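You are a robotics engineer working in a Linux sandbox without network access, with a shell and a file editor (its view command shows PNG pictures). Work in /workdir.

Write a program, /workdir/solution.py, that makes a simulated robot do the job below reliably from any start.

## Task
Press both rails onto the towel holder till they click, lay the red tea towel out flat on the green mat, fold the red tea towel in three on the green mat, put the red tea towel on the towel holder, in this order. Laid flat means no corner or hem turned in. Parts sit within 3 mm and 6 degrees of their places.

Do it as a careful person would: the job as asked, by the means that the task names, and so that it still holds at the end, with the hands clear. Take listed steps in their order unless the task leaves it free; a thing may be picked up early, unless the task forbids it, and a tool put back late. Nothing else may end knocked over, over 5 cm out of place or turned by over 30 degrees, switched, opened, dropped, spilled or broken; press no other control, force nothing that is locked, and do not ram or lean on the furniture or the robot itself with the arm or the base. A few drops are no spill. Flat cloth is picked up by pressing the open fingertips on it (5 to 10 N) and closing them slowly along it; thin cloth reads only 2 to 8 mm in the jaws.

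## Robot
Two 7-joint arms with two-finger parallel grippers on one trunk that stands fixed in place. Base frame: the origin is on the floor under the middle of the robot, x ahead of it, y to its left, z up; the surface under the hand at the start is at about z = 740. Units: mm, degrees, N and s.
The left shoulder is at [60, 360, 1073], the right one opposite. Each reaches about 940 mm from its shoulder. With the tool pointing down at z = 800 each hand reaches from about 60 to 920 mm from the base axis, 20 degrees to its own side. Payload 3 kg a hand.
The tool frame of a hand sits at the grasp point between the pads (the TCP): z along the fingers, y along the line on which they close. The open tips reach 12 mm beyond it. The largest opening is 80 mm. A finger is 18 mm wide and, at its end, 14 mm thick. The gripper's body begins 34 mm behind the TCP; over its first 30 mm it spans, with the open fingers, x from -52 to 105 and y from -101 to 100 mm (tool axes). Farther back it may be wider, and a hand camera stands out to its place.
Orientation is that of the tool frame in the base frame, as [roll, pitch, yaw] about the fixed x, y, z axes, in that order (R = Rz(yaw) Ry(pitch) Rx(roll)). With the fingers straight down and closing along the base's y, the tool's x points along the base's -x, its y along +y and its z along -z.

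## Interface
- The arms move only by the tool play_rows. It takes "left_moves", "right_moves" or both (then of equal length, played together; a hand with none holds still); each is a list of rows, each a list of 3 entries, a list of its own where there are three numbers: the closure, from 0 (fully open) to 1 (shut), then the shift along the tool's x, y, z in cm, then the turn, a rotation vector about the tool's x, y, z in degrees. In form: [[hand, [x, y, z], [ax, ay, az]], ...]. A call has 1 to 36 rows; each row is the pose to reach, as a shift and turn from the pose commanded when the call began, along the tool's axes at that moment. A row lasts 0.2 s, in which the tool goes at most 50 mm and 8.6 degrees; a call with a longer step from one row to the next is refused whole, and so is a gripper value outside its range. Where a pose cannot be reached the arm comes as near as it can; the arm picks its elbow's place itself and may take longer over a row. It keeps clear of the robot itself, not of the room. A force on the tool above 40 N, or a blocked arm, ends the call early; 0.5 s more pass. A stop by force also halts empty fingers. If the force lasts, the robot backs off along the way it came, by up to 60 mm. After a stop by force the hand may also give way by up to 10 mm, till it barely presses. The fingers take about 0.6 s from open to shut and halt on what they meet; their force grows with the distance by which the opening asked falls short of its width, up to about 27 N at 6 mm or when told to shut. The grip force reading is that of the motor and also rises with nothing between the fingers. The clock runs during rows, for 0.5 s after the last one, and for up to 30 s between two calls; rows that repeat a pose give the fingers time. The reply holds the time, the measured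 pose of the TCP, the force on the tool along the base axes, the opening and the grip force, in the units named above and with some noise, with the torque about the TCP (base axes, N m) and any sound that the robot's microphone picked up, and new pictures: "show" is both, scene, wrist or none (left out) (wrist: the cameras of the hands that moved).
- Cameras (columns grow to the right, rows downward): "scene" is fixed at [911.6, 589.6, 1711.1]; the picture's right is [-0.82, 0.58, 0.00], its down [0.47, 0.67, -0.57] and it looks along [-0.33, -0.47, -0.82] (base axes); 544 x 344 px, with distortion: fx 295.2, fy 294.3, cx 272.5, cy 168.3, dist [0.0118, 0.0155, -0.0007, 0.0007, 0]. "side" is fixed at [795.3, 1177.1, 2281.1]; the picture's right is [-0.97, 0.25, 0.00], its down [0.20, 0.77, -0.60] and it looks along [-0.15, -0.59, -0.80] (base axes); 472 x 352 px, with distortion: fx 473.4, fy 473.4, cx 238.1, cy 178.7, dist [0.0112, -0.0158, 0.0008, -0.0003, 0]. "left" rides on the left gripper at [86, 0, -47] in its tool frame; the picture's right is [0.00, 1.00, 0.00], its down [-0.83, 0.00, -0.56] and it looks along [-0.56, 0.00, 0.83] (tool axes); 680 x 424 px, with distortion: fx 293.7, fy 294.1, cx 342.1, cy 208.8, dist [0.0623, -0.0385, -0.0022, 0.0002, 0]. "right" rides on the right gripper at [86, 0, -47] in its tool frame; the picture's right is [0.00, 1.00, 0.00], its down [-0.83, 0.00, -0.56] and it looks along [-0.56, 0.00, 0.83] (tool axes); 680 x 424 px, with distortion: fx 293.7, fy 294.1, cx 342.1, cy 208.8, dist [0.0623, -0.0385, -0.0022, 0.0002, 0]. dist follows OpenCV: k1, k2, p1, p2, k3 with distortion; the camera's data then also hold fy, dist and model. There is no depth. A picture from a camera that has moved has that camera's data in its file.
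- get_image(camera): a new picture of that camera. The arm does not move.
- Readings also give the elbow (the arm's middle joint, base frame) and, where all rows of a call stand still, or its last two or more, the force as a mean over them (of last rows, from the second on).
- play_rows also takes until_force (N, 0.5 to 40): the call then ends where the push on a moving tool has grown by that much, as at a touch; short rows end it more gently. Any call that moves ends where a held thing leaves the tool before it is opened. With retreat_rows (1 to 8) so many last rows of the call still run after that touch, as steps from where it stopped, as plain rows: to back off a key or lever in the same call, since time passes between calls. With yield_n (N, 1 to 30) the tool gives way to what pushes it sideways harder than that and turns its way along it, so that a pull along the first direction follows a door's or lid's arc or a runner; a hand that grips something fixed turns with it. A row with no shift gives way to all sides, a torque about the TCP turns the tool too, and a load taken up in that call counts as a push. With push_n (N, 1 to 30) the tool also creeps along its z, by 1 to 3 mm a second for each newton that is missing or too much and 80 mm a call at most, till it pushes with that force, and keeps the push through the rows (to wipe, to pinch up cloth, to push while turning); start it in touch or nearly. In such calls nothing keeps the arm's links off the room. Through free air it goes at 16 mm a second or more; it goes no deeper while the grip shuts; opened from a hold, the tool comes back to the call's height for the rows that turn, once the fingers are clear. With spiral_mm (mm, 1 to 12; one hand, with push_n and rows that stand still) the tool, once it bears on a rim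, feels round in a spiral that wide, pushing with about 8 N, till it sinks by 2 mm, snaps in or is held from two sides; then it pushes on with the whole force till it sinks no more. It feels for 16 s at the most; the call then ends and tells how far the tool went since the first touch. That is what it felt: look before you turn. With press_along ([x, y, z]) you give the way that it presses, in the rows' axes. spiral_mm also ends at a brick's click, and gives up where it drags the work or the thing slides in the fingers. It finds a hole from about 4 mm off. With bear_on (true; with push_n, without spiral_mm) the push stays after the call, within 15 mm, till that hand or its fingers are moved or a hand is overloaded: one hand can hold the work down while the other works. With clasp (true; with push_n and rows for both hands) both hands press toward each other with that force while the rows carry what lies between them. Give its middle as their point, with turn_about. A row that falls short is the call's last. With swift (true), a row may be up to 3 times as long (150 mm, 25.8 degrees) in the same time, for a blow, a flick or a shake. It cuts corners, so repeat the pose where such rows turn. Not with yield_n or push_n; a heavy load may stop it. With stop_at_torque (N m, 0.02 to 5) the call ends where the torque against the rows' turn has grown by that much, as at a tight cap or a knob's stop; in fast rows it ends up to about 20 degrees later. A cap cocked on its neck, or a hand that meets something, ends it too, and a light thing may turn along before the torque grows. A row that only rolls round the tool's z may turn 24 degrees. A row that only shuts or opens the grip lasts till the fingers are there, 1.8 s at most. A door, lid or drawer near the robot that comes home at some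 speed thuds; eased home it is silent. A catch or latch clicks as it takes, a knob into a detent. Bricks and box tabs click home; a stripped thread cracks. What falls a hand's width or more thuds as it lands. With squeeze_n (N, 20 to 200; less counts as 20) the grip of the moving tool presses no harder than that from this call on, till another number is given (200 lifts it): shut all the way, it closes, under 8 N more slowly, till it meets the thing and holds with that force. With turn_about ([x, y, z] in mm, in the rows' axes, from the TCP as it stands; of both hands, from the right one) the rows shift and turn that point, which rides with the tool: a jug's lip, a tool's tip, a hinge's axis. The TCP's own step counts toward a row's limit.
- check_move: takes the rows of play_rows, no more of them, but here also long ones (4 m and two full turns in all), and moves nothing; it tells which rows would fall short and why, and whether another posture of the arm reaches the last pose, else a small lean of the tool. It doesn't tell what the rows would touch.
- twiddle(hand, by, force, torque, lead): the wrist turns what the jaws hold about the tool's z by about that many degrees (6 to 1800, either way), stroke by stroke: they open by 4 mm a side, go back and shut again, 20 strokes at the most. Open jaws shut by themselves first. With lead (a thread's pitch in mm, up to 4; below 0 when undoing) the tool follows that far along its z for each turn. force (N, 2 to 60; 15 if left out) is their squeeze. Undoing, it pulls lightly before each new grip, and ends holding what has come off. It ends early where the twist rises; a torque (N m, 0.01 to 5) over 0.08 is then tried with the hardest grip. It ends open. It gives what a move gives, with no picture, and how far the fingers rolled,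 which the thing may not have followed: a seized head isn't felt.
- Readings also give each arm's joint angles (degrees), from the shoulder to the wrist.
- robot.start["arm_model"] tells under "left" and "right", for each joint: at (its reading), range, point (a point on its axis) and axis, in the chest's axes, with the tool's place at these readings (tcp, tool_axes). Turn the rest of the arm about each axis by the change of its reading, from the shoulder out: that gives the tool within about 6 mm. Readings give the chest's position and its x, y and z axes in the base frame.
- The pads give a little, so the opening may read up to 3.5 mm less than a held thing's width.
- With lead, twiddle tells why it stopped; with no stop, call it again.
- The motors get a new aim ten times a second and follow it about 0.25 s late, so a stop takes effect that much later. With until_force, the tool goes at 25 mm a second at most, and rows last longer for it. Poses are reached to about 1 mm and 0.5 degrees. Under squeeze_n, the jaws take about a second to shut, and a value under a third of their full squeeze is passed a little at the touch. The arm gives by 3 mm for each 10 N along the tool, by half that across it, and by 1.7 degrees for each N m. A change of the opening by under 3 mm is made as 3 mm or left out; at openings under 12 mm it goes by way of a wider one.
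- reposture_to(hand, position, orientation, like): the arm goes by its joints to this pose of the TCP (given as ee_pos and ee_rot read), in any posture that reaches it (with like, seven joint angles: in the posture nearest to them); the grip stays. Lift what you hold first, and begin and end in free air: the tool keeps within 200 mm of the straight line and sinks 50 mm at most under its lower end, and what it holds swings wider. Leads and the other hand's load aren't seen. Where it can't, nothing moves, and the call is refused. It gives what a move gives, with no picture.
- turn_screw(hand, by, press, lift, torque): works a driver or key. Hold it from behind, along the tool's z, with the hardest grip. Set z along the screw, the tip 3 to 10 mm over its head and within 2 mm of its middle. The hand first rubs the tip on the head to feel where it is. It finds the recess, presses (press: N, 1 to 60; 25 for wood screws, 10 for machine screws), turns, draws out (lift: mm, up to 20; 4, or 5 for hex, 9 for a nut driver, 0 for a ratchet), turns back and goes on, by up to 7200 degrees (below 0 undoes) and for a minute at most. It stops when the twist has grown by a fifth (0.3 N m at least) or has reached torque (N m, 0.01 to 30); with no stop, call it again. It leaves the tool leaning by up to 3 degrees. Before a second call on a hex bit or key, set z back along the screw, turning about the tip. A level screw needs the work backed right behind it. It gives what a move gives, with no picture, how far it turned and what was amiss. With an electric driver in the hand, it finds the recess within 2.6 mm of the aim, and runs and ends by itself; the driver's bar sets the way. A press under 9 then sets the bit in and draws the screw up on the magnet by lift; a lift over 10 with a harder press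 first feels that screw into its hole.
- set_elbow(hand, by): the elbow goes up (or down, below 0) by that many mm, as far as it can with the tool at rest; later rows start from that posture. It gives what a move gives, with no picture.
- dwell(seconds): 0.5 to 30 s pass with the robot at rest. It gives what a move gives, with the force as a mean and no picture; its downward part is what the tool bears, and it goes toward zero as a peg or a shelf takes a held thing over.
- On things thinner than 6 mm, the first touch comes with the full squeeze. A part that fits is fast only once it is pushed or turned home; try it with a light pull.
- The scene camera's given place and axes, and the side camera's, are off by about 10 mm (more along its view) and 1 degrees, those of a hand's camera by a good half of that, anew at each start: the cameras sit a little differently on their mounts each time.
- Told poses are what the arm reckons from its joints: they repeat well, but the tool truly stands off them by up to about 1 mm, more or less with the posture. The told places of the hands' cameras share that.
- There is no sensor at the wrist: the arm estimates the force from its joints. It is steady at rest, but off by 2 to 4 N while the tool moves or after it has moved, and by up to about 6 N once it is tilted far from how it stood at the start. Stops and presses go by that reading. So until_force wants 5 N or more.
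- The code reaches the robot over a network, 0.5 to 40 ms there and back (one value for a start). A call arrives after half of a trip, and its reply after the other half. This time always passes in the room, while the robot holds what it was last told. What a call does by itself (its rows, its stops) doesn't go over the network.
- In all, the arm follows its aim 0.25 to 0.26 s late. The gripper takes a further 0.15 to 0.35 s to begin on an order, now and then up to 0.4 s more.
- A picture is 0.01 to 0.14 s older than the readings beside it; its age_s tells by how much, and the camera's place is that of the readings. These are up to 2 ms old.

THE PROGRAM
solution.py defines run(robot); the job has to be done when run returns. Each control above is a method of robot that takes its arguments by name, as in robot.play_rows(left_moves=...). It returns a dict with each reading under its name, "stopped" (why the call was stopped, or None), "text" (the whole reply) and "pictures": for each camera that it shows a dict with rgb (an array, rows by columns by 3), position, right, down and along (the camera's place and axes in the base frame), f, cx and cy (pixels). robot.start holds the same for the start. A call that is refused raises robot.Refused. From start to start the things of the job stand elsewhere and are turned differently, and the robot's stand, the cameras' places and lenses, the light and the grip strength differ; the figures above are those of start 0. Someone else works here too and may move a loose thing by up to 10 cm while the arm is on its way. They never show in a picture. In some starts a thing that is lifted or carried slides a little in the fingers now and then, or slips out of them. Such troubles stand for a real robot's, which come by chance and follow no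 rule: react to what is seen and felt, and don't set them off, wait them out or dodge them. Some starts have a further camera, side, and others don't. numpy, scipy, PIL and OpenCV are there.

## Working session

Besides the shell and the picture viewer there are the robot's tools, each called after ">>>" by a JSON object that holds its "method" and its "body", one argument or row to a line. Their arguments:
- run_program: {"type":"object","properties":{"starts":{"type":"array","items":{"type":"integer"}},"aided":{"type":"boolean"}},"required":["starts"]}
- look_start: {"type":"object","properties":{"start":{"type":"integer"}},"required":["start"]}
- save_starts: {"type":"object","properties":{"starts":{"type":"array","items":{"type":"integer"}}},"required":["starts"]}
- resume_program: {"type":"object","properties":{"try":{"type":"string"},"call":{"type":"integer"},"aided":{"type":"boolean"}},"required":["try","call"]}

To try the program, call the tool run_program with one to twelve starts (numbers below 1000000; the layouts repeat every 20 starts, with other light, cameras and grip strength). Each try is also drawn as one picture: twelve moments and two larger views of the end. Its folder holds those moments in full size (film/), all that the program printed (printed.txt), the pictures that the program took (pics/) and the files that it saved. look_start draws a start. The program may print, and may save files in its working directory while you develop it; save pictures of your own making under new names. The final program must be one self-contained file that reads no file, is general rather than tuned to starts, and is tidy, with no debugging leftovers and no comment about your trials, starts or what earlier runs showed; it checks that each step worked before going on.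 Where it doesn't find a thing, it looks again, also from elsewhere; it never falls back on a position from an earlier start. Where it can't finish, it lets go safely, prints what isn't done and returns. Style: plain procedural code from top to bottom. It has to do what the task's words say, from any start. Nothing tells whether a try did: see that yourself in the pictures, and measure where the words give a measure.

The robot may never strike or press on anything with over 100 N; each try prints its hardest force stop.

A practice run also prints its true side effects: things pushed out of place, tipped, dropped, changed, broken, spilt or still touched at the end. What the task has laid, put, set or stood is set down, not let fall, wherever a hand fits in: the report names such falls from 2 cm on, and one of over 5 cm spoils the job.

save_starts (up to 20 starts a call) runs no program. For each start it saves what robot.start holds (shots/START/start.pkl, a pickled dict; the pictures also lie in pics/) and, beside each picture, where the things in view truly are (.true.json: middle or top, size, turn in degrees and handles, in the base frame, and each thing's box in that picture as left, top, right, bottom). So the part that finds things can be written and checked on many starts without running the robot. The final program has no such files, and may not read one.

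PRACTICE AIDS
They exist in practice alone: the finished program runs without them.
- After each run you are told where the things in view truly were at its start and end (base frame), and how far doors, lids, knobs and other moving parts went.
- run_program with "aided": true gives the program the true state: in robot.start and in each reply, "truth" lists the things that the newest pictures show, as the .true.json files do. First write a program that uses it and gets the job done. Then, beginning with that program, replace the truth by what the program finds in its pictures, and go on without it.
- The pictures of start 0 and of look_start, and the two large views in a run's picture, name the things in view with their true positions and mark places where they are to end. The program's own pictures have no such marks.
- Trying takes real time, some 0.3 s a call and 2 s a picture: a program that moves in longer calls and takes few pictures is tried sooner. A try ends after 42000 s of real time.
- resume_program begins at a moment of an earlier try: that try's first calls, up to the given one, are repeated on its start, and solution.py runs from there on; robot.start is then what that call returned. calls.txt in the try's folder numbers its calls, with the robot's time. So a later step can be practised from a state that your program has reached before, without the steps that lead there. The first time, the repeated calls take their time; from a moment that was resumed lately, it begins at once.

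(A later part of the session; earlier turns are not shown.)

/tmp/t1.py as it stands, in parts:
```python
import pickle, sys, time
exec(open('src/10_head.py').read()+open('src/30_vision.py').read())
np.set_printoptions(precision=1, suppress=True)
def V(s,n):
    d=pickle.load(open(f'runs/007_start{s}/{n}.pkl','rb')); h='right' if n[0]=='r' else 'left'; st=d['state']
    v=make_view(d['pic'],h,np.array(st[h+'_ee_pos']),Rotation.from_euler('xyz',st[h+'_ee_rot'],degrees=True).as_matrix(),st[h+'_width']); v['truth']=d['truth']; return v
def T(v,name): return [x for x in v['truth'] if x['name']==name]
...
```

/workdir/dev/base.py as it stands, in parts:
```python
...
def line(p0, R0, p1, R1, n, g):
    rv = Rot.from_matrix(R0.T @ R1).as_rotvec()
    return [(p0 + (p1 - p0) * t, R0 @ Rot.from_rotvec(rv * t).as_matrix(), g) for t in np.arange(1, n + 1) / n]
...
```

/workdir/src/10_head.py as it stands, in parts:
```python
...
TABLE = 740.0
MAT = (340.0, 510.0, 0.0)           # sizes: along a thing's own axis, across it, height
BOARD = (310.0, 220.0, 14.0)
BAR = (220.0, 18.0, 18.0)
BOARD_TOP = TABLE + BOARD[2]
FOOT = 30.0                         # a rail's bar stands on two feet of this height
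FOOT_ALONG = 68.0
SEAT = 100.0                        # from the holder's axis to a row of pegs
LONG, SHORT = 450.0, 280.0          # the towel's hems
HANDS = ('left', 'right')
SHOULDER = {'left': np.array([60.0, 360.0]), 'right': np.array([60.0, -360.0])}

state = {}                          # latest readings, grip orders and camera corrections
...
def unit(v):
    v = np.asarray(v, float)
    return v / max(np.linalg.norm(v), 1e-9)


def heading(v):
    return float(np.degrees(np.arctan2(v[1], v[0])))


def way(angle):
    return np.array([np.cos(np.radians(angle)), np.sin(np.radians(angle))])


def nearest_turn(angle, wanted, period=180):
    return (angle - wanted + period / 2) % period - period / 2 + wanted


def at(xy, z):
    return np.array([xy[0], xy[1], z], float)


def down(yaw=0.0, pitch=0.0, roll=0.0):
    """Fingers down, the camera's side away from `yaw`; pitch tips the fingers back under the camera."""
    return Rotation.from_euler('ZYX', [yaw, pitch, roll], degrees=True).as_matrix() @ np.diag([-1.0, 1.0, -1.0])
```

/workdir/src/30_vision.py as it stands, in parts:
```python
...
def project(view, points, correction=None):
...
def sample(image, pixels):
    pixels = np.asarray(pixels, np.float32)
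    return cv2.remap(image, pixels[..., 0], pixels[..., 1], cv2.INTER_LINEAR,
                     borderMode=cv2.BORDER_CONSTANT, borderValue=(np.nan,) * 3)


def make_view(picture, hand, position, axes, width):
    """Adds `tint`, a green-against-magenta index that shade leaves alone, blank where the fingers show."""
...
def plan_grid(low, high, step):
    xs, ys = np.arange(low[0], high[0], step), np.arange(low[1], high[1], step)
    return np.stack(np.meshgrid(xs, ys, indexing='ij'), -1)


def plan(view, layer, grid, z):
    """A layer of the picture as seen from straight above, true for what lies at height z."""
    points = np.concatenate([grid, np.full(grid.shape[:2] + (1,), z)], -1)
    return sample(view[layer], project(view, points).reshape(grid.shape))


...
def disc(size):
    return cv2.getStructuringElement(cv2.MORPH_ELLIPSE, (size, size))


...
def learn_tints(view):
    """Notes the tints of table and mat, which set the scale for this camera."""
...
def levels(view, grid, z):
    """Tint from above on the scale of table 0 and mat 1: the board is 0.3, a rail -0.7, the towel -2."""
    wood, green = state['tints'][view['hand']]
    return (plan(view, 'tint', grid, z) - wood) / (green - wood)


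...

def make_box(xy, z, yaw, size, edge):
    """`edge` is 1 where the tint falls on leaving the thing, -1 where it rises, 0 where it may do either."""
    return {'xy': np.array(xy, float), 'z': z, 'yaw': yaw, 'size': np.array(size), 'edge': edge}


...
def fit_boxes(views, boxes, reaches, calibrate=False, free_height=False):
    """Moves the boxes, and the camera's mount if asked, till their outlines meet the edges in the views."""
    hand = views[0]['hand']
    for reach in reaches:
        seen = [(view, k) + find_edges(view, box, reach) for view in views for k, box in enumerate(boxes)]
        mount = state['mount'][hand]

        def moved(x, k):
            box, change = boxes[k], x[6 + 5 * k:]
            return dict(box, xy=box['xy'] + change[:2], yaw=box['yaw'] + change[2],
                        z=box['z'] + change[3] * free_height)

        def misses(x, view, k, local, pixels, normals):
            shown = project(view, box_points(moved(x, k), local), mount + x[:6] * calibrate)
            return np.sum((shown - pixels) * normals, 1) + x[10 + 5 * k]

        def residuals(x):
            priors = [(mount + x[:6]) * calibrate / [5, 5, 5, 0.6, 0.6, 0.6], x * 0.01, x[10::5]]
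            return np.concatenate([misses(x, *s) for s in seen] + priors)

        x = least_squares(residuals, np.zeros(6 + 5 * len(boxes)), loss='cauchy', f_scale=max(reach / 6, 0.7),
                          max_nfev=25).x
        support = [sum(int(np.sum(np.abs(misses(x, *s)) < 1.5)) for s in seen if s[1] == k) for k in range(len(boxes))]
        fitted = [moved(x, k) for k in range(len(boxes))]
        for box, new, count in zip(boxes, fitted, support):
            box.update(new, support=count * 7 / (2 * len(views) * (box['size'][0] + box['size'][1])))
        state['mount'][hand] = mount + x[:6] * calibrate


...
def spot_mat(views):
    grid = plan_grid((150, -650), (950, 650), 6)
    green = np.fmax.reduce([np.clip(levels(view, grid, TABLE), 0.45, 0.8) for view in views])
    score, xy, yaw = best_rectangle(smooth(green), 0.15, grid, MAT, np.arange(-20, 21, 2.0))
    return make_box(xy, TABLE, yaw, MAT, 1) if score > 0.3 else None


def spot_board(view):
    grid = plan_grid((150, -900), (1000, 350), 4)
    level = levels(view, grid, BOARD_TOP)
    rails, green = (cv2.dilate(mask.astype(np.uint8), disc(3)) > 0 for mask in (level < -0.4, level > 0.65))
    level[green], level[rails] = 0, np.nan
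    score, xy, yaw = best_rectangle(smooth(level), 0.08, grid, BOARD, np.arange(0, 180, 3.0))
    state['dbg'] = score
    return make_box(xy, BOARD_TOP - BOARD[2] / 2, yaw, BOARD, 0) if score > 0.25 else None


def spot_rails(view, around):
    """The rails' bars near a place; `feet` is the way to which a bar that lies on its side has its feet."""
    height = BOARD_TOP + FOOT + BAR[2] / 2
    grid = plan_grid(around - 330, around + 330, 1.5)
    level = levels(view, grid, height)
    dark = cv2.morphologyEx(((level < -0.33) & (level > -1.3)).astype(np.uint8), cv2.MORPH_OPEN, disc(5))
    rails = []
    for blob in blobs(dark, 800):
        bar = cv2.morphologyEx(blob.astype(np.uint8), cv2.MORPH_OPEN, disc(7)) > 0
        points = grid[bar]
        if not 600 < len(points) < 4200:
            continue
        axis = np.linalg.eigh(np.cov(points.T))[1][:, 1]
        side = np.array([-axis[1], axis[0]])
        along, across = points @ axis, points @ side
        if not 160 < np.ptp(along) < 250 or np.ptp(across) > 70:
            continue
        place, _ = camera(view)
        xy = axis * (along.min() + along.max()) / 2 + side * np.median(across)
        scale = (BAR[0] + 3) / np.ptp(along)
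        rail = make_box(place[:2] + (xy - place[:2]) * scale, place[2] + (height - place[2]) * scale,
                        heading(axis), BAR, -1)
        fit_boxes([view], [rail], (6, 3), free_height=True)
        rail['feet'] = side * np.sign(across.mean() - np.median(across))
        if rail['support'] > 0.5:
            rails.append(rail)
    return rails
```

```bash
cd /workdir; cat > src/20_motion.py <<'E'
# ---------------------------------------------------------------- moving

def pose(hand):
    readings = state['readings']
    return (np.array(readings[hand + '_ee_pos'], float),
            Rotation.from_euler('xyz', readings[hand + '_ee_rot'], degrees=True).as_matrix())


def gap(hand):
    return state['readings'][hand + '_width']


def spare_reach(hand, position, axes):
    """How much farther the arm could stretch at this pose of the tool."""
    arm = position - 207 * axes[:, 2] - SHOULDER[hand]
    along = arm @ axes[:, 2]
    return 705 - np.hypot(np.linalg.norm(arm - along * axes[:, 2]) - 88, along)


def easy_yaw(hand, xy):
    """The yaw at which the wrist is in the middle of its range."""
    return heading(xy[:2] - SHOULDER[hand][:2]) + (-30 if hand == 'left' else 30)


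def leaning(hand, position, yaw):
    """Fingers down, but pointing outward as far as the reach asks."""
    outward = unit(position[:2] - SHOULDER[hand][:2])
    for lean in range(0, 46, 3):
        axes = Rotation.from_rotvec([lean * outward[1], -lean * outward[0], 0], degrees=True).as_matrix() @ down(yaw)
        if spare_reach(hand, position, axes) > 10:
            break
    return axes


def pitched(hand, position, yaw):
    """Fingertips level, and the hand pitched as far as the reach asks and the table allows."""
    options = [down(yaw, pitch) for pitch in (0, -5, 5, -10, 10, -15, 15, -19, 20, 25, 30)]
    return max(options, key=lambda axes: min(spare_reach(hand, position, axes), 8))


def play(robot, rows, **options):
    """Plays rows of (position, axes, opening) in the base frame, one list for each hand that moves."""
    moves = {}
    for hand, poses in rows.items():
        start, axes = pose(hand)
        moves[hand + '_moves'] = [[float(1 - opening / 80), ((position - start) @ axes / 10).tolist(),
                                   Rotation.from_matrix(axes.T @ turned).as_rotvec(degrees=True).tolist()]
                                  for position, turned, opening in poses]
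    reply = state['readings'] = robot.play_rows(**moves, **options)
    for hand, poses in rows.items():
        state['opening'][hand] = poses[-1][2]
    heard = [line for line in reply['text'].splitlines() if line.startswith('heard')]
    state['clicks'] += any('snap' in line or 'click' in line for line in heard)
    return not reply['stopped']


def travel(robot, step=45, rest=0, **named):
    """Takes hands through equally many waypoints (position, axes[, opening]); False if it was stopped."""
    routes = {hand: named.pop(hand) for hand in HANDS if hand in named}
    last = {hand: pose(hand) + (state['opening'][hand],) for hand in routes}
    rows = {hand: [] for hand in routes}
    for goals in zip(*routes.values()):
        goals = {hand: (tuple(goal) + last[hand][2:])[:3] for hand, goal in zip(routes, goals)}
        shifts = {hand: goal[0] - last[hand][0] for hand, goal in goals.items()}
        turns = {hand: Rotation.from_matrix(last[hand][1].T @ goal[1]).as_rotvec() for hand, goal in goals.items()}
        count = int(max(max(np.linalg.norm(shifts[hand]) / step, np.degrees(np.linalg.norm(turns[hand])) / 8)
                        for hand in routes)) + 1
        for hand, goal in goals.items():
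            rows[hand] += [(last[hand][0] + s * shifts[hand],
                            last[hand][1] @ Rotation.from_rotvec(s * turns[hand]).as_matrix(), goal[2])
                           for s in np.arange(1, count + 1) / count]
        last = goals
    rows = {hand: poses + poses[-1:] * rest for hand, poses in rows.items()}
    if not play(robot, {hand: poses[:36] for hand, poses in rows.items()}, **named):
        return False
    remaining = {hand: poses[36:] for hand, poses in rows.items() if len(poses) > 36}
    return not remaining or travel(robot, 49, **remaining, **named)


def let_go(robot, hands, opening=50, rise=70):
    here = {hand: pose(hand) for hand in hands}
    play(robot, {hand: [(position, axes, opening)] for hand, (position, axes) in here.items()})
    travel(robot, **{hand: [(position + [0, 0, 15], axes), (position + [0, 0, rise], axes)]
                     for hand, (position, axes) in here.items()})


def parked(hand):
    return at((400, 480 if hand == 'left' else -400), 1060), down(0, 10), 14


def viewpoint(hand, xy, yaw, height):
    """The pose from which the hand's camera sees a place on the table past the nearly shut fingers."""
    for pitch in range(23, -26, -4):
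        axes = down(yaw, pitch)
        sight = axes @ [-0.39, 0, 0.92]
        position = at(xy, TABLE) + sight * height / sight[2] - axes @ [86, 0, -47]
        if spare_reach(hand, position, axes) > 10:
            break
    return position, axes, 14


def go(robot, **goals):
    """Moves empty hands to one pose each, by way of a height that clears the rails."""
    routes = {}
    for hand, goal in goals.items():
        position, axes = pose(hand)
        routes[hand] = [(at(position, max(position[2], 850)), axes), goal]
    return travel(robot, rest=1, **routes)


def photo(robot, hand):
    return make_view(robot.get_image(camera=hand)['pictures'][hand], hand, *pose(hand), gap(hand))


def look(robot, hand, xy, yaw, height):
    """A view from above with one hand, while the other stands aside."""
    other = HANDS[hand == 'left']
    goal, aside = viewpoint(hand, xy, yaw, height), parked(other)
    if np.linalg.norm(pose(other)[0] - aside[0]) > 30:
        go(robot, **{hand: goal, other: aside})
    else:
        go(robot, **{hand: goal})
    return photo(robot, hand)


E
cat > src/40_rails.py <<'E'
# ---------------------------------------------------------------- finding the workplace

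def survey(robot):
    """Finds mat and holder, and learns from their edges how each hand's camera sits."""
    for x, spread_y in ((520, 280), (430, 200), (620, 330)):
        go(robot, left=viewpoint('left', (x, spread_y), 0, 480), right=viewpoint('right', (x, -spread_y), 0, 480))
        views = {hand: [photo(robot, hand)] for hand in HANDS}
        if all([learn_tints(views[hand][0]) for hand in HANDS]):
            mat, board = spot_mat([views[hand][0] for hand in HANDS]), spot_board(views['right'][0])
            if mat and board:
                break
    else:
        return False
    easy = easy_yaw('right', board['xy'])
    beside = mat['xy'] + [0, 190]
    for turn, height, left_yaw in ((90, 310, -85), (0, 370, 35)):
        go(robot, left=viewpoint('left', beside, left_yaw, 320),
           right=viewpoint('right', board['xy'], nearest_turn(board['yaw'] + turn, easy), height))
        for hand in HANDS:
            views[hand].append(photo(robot, hand))
    latest = spot_board(views['right'][-1])
    unmoved = latest and np.linalg.norm(latest['xy'] - board['xy']) < 22
    fit_boxes(views['right'], [mat, latest] if unmoved else [mat], (16, 8, 4), calibrate=True)
    fit_boxes(views['left'], [dict(mat)], (16, 8, 4), calibrate=True)
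    state['mat'], state['board'], state['rails'] = mat, latest or board, []
    return True


def look_at_holder(robot):
    """Measures the board and its two rails anew; False if they can't be seen from anywhere."""
    for turn, height in ((0, 370), (0, 370), (90, 400), (0, 500), (90, 500)):
        known = state['board']
        yaw = nearest_turn(known['yaw'] + turn, easy_yaw('right', known['xy']))
        view = look(robot, 'right', known['xy'], yaw, height)
        board = spot_board(view)
        if not board:
            continue
        board['yaw'] = nearest_turn(board['yaw'], known['yaw'])
        fit_boxes([view], [board], (8, 4))
        state['board'] = board
        rails = spot_rails(view, board['xy'])
        if len(rails) == 2 and np.linalg.norm(board['xy'] - known['xy']) < 40:
            state['rails'] = rails
            return True
    return False


# ---------------------------------------------------------------- the rails

def on_board(xy):
    """A place along and across the holder's axis."""
    board = state['board']
    return (xy - board['xy']) @ np.array([way(board['yaw']), way(board['yaw'] + 90)]).T


def seat_of(rail):
    """1 or -1 for a rail that stands in one of its two places, else 0."""
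    along, across = on_board(rail['xy'])
    skew = nearest_turn(rail['yaw'] - state['board']['yaw'], 0)
    in_place = abs(along) < 5 and abs(abs(across) - SEAT) < 5 and abs(skew) < 4 and abs(rail['z'] - BAR_HEIGHT) < 8
    return int(np.sign(across)) if in_place else 0


def take_bar(robot, hand, rail, offset, yaw, z):
    """Grips a rail's bar from above, `offset` from its middle toward `yaw`, unless it has been moved."""
    xy, axes = rail['xy'] + offset * way(yaw), down(yaw)
    go(robot, **{hand: (at(xy, 885), axes, 44)})
    again = dict(rail)
    fit_boxes([photo(robot, hand)], [again], (14, 6))
    if again['support'] < 0.2 or np.linalg.norm(again['xy'] - rail['xy']) > 7:
        return False
    travel(robot, **{hand: [(at(xy, z + 28), axes)]})
    travel(robot, step=8, until_force=10, **{hand: [(at(xy, z), axes)]})
    if pose(hand)[0][2] < z + 4:
        play(robot, {hand: [(at(xy, z), axes, 0)]})
        if 14 < gap(hand) < 22:
            return True
    let_go(robot, [hand], 44)
    return False


def set_down(robot, hand, lowest):
    """Lowers what the hand holds till it bears, and tells the height reached."""
    position, axes = pose(hand)
    travel(robot, step=4, until_force=6, **{hand: [(at(position, lowest), axes)]})
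    return pose(hand)[0][2]


def press_home(robot):
    """Pushes the held rail straight down; True if it clicked."""
    clicks = state['clicks']
    for _ in range(2):
        play(robot, {'right': [pose('right') + (0,)] * 8}, push_n=30)
        if state['clicks'] > clicks:
            return True
    return False


def mount_rail(robot, rail, side):
    """Sets a standing rail over one row of pegs, feels for them, and presses it home; True if it clicked."""
    board = state['board']
    yaw = nearest_turn(rail['yaw'], easy_yaw('right', rail['xy']))
    stands_on = BAR_HEIGHT if rail['z'] > BAR_HEIGHT - 7 else BAR_HEIGHT - BOARD[2]
    if not take_bar(robot, 'right', rail, 0, yaw, stands_on - 6):
        return False
    clicks, seated = state['clicks'], BAR_HEIGHT - 6
    start, axes = pose('right')
    seat = board['xy'] + side * SEAT * way(board['yaw'] + 90)
    seat_yaw = nearest_turn(board['yaw'], yaw)
    clear = seated + (19 if side * on_board(rail['xy'])[1] > 0 and stands_on == BAR_HEIGHT else 56)
    travel(robot, step=25, right=[(at(start, clear), axes), (at(seat, clear), down(seat_yaw))])
    for along, across in ((0, 0), (0, 1), (0, -1), (1, 0), (-1, 0), (1, 1), (-1, -1), (1, -1), (-1, 1), (2, 0), (-2, 0)):
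        if gap('right') < 10:
            break
        xy = seat + 1.7 * (along * way(seat_yaw) + across * way(seat_yaw + 90))
        travel(robot, right=[(at(pose('right')[0], seated + 19), down(seat_yaw)),
                             (at(xy, seated + 18), down(seat_yaw))], rest=1)
        if set_down(robot, 'right', seated - 18) < seated + 6:
            if state['clicks'] > clicks or pose('right')[0][2] > seated - 6:
                press_home(robot) if state['clicks'] == clicks else push_firmly(robot)
            break
    else:
        beside = seat - side * 50 * way(board['yaw'] + 90)
        travel(robot, step=20, right=[(at(seat, seated + 22), down(seat_yaw)), (at(beside, seated + 22), down(seat_yaw))])
        set_down(robot, 'right', seated - 18)
    let_go(robot, ['right'], 44)
    return state['clicks'] > clicks


def push_firmly(robot):
    play(robot, {'right': [pose('right') + (0,)] * 6}, push_n=30)


def press_over_feet(robot, rail):
    """Presses a rail that is in its place over each foot in turn; True if it clicked."""
    clicks = state['clicks']
    yaw = nearest_turn(rail['yaw'], easy_yaw('right', rail['xy']))
    for offset in (FOOT_ALONG, -FOOT_ALONG):
        if take_bar(robot, 'right', rail, offset, yaw, BAR_HEIGHT - 2):
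            press_home(robot)
            let_go(robot, ['right'], 44)
    return state['clicks'] > clicks


def stand_up(robot, rail):
    """Passes a rail that lies on its side to the left hand, which takes it from behind and stands it on the mat."""
    feet = heading(rail['feet'])
    yaw = nearest_turn(feet + 90, easy_yaw('right', rail['xy']))
    offset = -95 * np.sign(way(yaw) @ way(feet + 90))
    if not take_bar(robot, 'right', rail, offset, yaw, max(rail['z'], TABLE + 14)):
        return
    middle = np.array([min(state['mat']['xy'][0], 520) + 40, state['mat']['xy'][1] + 40, 860])
    tip = Rotation.from_euler('y', 30, degrees=True).as_matrix()
    giving = middle + [0, -95, 0], tip @ down(nearest_turn(yaw - feet, 0, 360))
    taking = Rotation.from_euler('y', -60, degrees=True).as_matrix() @ down(-90)
    grip = middle + [0, 95, 0]
    position, axes = pose('right')
    travel(robot, step=30, right=[(at(position, 845), axes), giving])
    if gap('right') > 10:
        travel(robot, left=[(grip - 110 * taking[:, 2] + [0, 90, 30], taking, 60), (grip - 60 * taking[:, 2], taking)])
        travel(robot, step=10, until_force=10, left=[(grip + 2 * taking[:, 2], taking)])
        play(robot, {'left': [pose('left') + (0,)]})
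    if gap('right') > 10 and not 14 < gap('left') < 22:
        play(robot, {'left': [pose('left') + (60,)]})
        travel(robot, left=[(grip - 80 * taking[:, 2], taking), parked('left')])
        travel(robot, step=30, right=[(at(position, 845), axes), (position + [0, 0, 10], axes)])
        set_down(robot, 'right', position[2] - 3)
        let_go(robot, ['right'], 44)
        return
    play(robot, {'right': [pose('right') + (60,)]})
    travel(robot, right=[(giving[0] - 70 * giving[1][:, 2], giving[1]), parked('right')])
    if gap('left') > 10:
        standing = TABLE + FOOT + BAR[2] / 2
        travel(robot, step=30, left=[(at(grip, 850), down(-90)), (at(grip, standing + 12), down(-90))])
        set_down(robot, 'left', standing - 10)
        let_go(robot, ['left'], 50)


def look_for_rails(robot):
    """Both rails, on the holder or, failing that, with one of them on the mat."""
    if look_at_holder(robot):
        return state['rails']
    rails = []
    for xy in (state['board']['xy'], state['mat']['xy']):
        for rail in spot_rails(look(robot, 'right', xy, 0, 400), xy):
            if all(np.linalg.norm(rail['xy'] - other['xy']) > 15 for other in rails):
                rails.append(rail)
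    return rails


def mount_rails(robot):
    clicked = set()
    for _ in range(10):
        rails = look_for_rails(robot)
        seats = [seat_of(rail) for rail in rails]
        clicked &= set(seats)
        if len(clicked) == 2:
            return True
        waiting = [(rail, seat) for rail, seat in zip(rails, seats) if seat not in clicked]
        if not waiting:
            continue
        rail, seat = max(waiting, key=lambda item: (item[1] != 0, item[0]['z'] > LYING_BELOW,
                                                    -abs(on_board(item[0]['xy'])[1])))
        if seat:
            clicked |= {seat} if press_over_feet(robot, rail) else set()
        elif rail['z'] < LYING_BELOW:
            stand_up(robot, rail)
        else:
            others = [on_board(other['xy'])[1] for other in rails if other is not rail]
            side = -sum(seats) or (1 if on_board(rail['xy'])[1] > np.mean(others or [0]) else -1)
            clicked |= {side} if mount_rail(robot, rail, side) else set()
    return False


def slide_holder(robot, xy, yaw):
    """Slides the holder over the table by one of its mounted rails; True once it is seen there."""
    for _ in range(4):
        board = state['board']
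        turn = nearest_turn(yaw - board['yaw'], 0)
        if np.linalg.norm(xy - board['xy']) < 12 and abs(turn) < 6:
            return True
        rail = max(state['rails'], key=lambda rail: rail['xy'][1])
        grip_yaw = nearest_turn(rail['yaw'], easy_yaw('right', rail['xy']) - turn / 2)
        if take_bar(robot, 'right', rail, 0, grip_yaw, BAR_HEIGHT):
            start = pose('right')[0]
            arm = start[:2] - board['xy']
            route = [(at(board['xy'] + s * (xy - board['xy']) + np.linalg.norm(arm) * way(heading(arm) + s * turn),
                         start[2]), down(grip_yaw + s * turn)) for s in (0.25, 0.5, 0.75, 1)]
            travel(robot, step=14, right=route)
            let_go(robot, ['right'], 44)
            board.update(xy=np.array(xy), yaw=board['yaw'] + turn)
        if not look_at_holder(robot):
            return False
    return False


def clear_mat(robot):
    """Slides the holder away from the mat till the hands and the towel have room."""
    board, middle = state['board'], state['mat']['xy'][1]
    extent = np.abs([way(board['yaw'])[1], way(board['yaw'] + 90)[1]])
    farthest = min(middle - 285 - extent @ [BAR[0] / 2, SEAT + BAR[1] / 2], middle - 250 - extent @ BOARD[:2] / 2)
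    return slide_holder(robot, np.array([board['xy'][0], min(board['xy'][1], farthest)]), board['yaw'])


E
python3 - <<'E'
p='src/10_head.py'; s=open(p).read()
s=s.replace("SHOULDER = {'left': np.array([60.0, 360.0]), 'right': np.array([60.0, -360.0])}","SHOULDER = {'left': np.array([60.0, 360.0, 1073.0]), 'right': np.array([60.0, -360.0, 1073.0])}")
s=s.replace("FOOT_ALONG = 68.0\n","FOOT_ALONG = 68.0\nBAR_HEIGHT = BOARD_TOP + FOOT + BAR[2] / 2\nLYING_BELOW = TABLE + 31            # a bar lower than this lies on its side\n")
open(p,'w').write(s)
p='src/30_vision.py'; s=open(p).read()
s=s.replace('''def make_box(xy, z, yaw, size, edge):
    """`edge` is 1 where the tint falls on leaving the thing, -1 where it rises, 0 where it may do either."""
    return {'xy': np.array(xy, float), 'z': z, 'yaw': yaw, 'size': np.array(size), 'edge': edge}''','''def make_box(xy, z, yaw, size, edge, swell):
    """`edge` is 1 where the tint falls on leaving the thing, -1 where it rises, 0 where it may do either.

    `swell` is by how many pixels blur makes the thing look larger than it is.
    """
    return {'xy': np.array(xy, float), 'z': z, 'yaw': yaw, 'size': np.array(size), 'edge': edge, 'swell': swell}''')
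s=s.replace("x[6 + 5 * k:]","x[6 + 4 * k:]").replace("+ x[10 + 5 * k]","+ boxes[k]['swell']").replace(", x * 0.01, x[10::5]]",", x * 0.01]").replace("6 + 5 * len(boxes)","6 + 4 * len(boxes)")
s=s.replace("yaw, MAT, 1)","yaw, MAT, 1, -0.5)").replace("yaw, BOARD, 0)","yaw, BOARD, 0, 0.6)").replace("heading(axis), BAR, -1)","heading(axis), BAR, -1, 0.0)")
s=s.replace("    state['dbg'] = score\n","")
s=s.replace("    height = BOARD_TOP + FOOT + BAR[2] / 2\n","").replace("levels(view, grid, height)","levels(view, grid, BAR_HEIGHT)").replace("(height - place[2])","(BAR_HEIGHT - place[2])")
s=s.replace("""    dark = cv2.morphologyEx(((level < -0.33) & (level > -1.3)).astype(np.uint8), cv2.MORPH_OPEN, disc(5))
""","""    cloth = cv2.dilate(cv2.morphologyEx((level < RED).astype(np.uint8), cv2.MORPH_CLOSE, disc(11)), disc(5))
    dark = cv2.morphologyEx(((level < -0.33) & (cloth == 0)).astype(np.uint8), cv2.MORPH_OPEN, disc(5))
""")
open(p,'w').write(s)
E
cat > /tmp/t4.py <<'E'
exec(open('/tmp/t1.py').read().split('for s in')[0])
for s in (0,1,3,6,8,11,12,14,16,17,18,19):
    state.update(mount={h:np.zeros(6) for h in HANDS},tints={})
    out=[]
    for n in ('l0','r0'):
        v=V(s,n); learn_tints(v); w,g=state['tints'][v['hand']]
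        t=T(v,'red tea towel' if n=='l0' else 'side rail')[0]
        if n=='l0':
            grid=plan_grid(np.array(t['centre'][:2])-60,np.array(t['centre'][:2])+60,2); lv=levels(v,grid,760); out.append(np.nanpercentile(lv,[5,25,50,75]))
        else:
            u=way(t['yaw']+90); P=np.array([np.r_[t['centre'][:2]+k*u,802] for k in range(-90,90,5)]); lv=(sample(v['tint'],project(V(s,'r0'),P)[None])[0]-w)/(g-w)
            v=V(s,'r1'); lv=(sample(v['tint'],project(v,P)[None])[0]-w)/(g-w); out.append(np.nanpercentile(lv,[5,50,95]))
    np.set_printoptions(precision=2); print(s,*out)
E
python3 /tmp/t4.py
```

```text
0 [-2.46 -2.15 -1.52 -0.88] [-0.5  -0.46 -0.42]
1 [-1.82 -1.53 -1.02 -0.46] [-0.33 -0.29 -0.26]
3 [-2.32 -2.04 -1.45 -0.8 ] [-0.5  -0.46 -0.42]
6 [-2.01 -1.68 -1.17 -0.59] [-0.23 -0.19 -0.16]
8 [-2.01 -1.59 -1.09 -0.46] [-0.31 -0.25 -0.19]
11 [-2.33 -1.81 -1.29 -0.64] [-0.5  -0.44 -0.39]
12 [-2.47 -2.13 -1.54 -0.82] [-0.45 -0.39 -0.34]
14 [-1.9  -1.71 -1.2  -0.59] [-0.27 -0.21 -0.14]
16 [-2.4  -1.97 -1.42 -0.74] [-0.5  -0.46 -0.4 ]
17 [-2.4  -2.14 -1.55 -0.87] [-0.51 -0.46 -0.4 ]
18 [-2.38 -2.   -1.19 -0.04] [-0.48 -0.43 -0.38]
19 [-2.29 -1.99 -1.34 -0.49] [-0.58 -0.51 -0.43]
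```

```bash
cd /workdir; cat > /tmp/t4.py <<'E'
exec(open('/tmp/t1.py').read().split('for s in')[0])
np.set_printoptions(precision=2)
for s in (0,1,3,6,8,11,12,14,16,17,18,19):
    state.update(mount={h:np.zeros(6) for h in HANDS},tints={})
    out=[]
    v=V(s,'r0'); learn_tints(v); m=np.array(T(v,'green mat')[0]['top'][:2]); t=T(v,'side rail')[0]; u=way(t['yaw']+90)
    for n in ('r0','r1','r2'):
        v=V(s,n)
        g=plan_grid(m-[200,600],m+[400,330],4); tt=plan(v,'tint',g,740); ins=(abs(g-m)<[160,245]).all(-1); outs=(abs(g-m)>[180,265]).any(-1)
        P=np.array([np.r_[t['centre'][:2]+k*u,802] for k in range(-90,90,5)]); lv=sample(v['tint'],project(v,P)[None])[0]
        out.append(np.array([np.nanmedian(tt[outs]),np.nanpercentile(tt[ins],70),np.nanmedian(lv)]))
    print(s,np.array(state['tints']['right']),*out)
E
python3 /tmp/t4.py
```

```text
0 [0.14 0.54] [ 0.16  0.55 -0.05] [ 0.17  0.51 -0.04] [ 0.17  0.55 -0.04]
1 [0.05 0.51] [ 0.14  0.51 -0.07] [ 0.16  0.51 -0.08] [ 0.15  0.5  -0.09]
3 [0.1  0.51] [ 0.14  0.52 -0.09] [ 0.16  0.5  -0.08] [ 0.14  0.51 -0.08]
6 [0.03 0.5 ] [ 0.14  0.51 -0.08] [ 0.14  0.5  -0.06] [ 0.14  0.5  -0.08]
8 [0.04 0.51] [ 0.14  0.52 -0.05] [ 0.15  0.5  -0.07] [ 0.14  0.51 -0.07]
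11 [0.11 0.52] [0.13 0.53 0.04] [ 0.14  0.53 -0.07] [ 0.15  0.51 -0.06]
12 [0.16 0.57] [ 0.2   0.58 -0.  ] [0.21 0.58 0.01] [0.21 0.59 0.  ]
14 [0.02 0.49] [ 0.14  0.5  -0.08] [ 0.17  0.5  -0.08] [ 0.14  0.5  -0.09]
16 [0.13 0.53] [ 0.14  0.54 -0.06] [ 0.15  0.54 -0.06] [ 0.15  0.53 -0.06]
17 [0.09 0.5 ] [ 0.12  0.51 -0.09] [ 0.13  0.5  -0.1 ] [ 0.12  0.49 -0.09]
18 [0.09 0.5 ] [ 0.12  0.51 -0.02] [ 0.14  0.49 -0.09] [ 0.14  0.49 -0.09]
19 [0.09 0.48] [0.12 0.5  0.14] [ 0.12  0.5  -0.11] [0.12 0.49 0.03]
```

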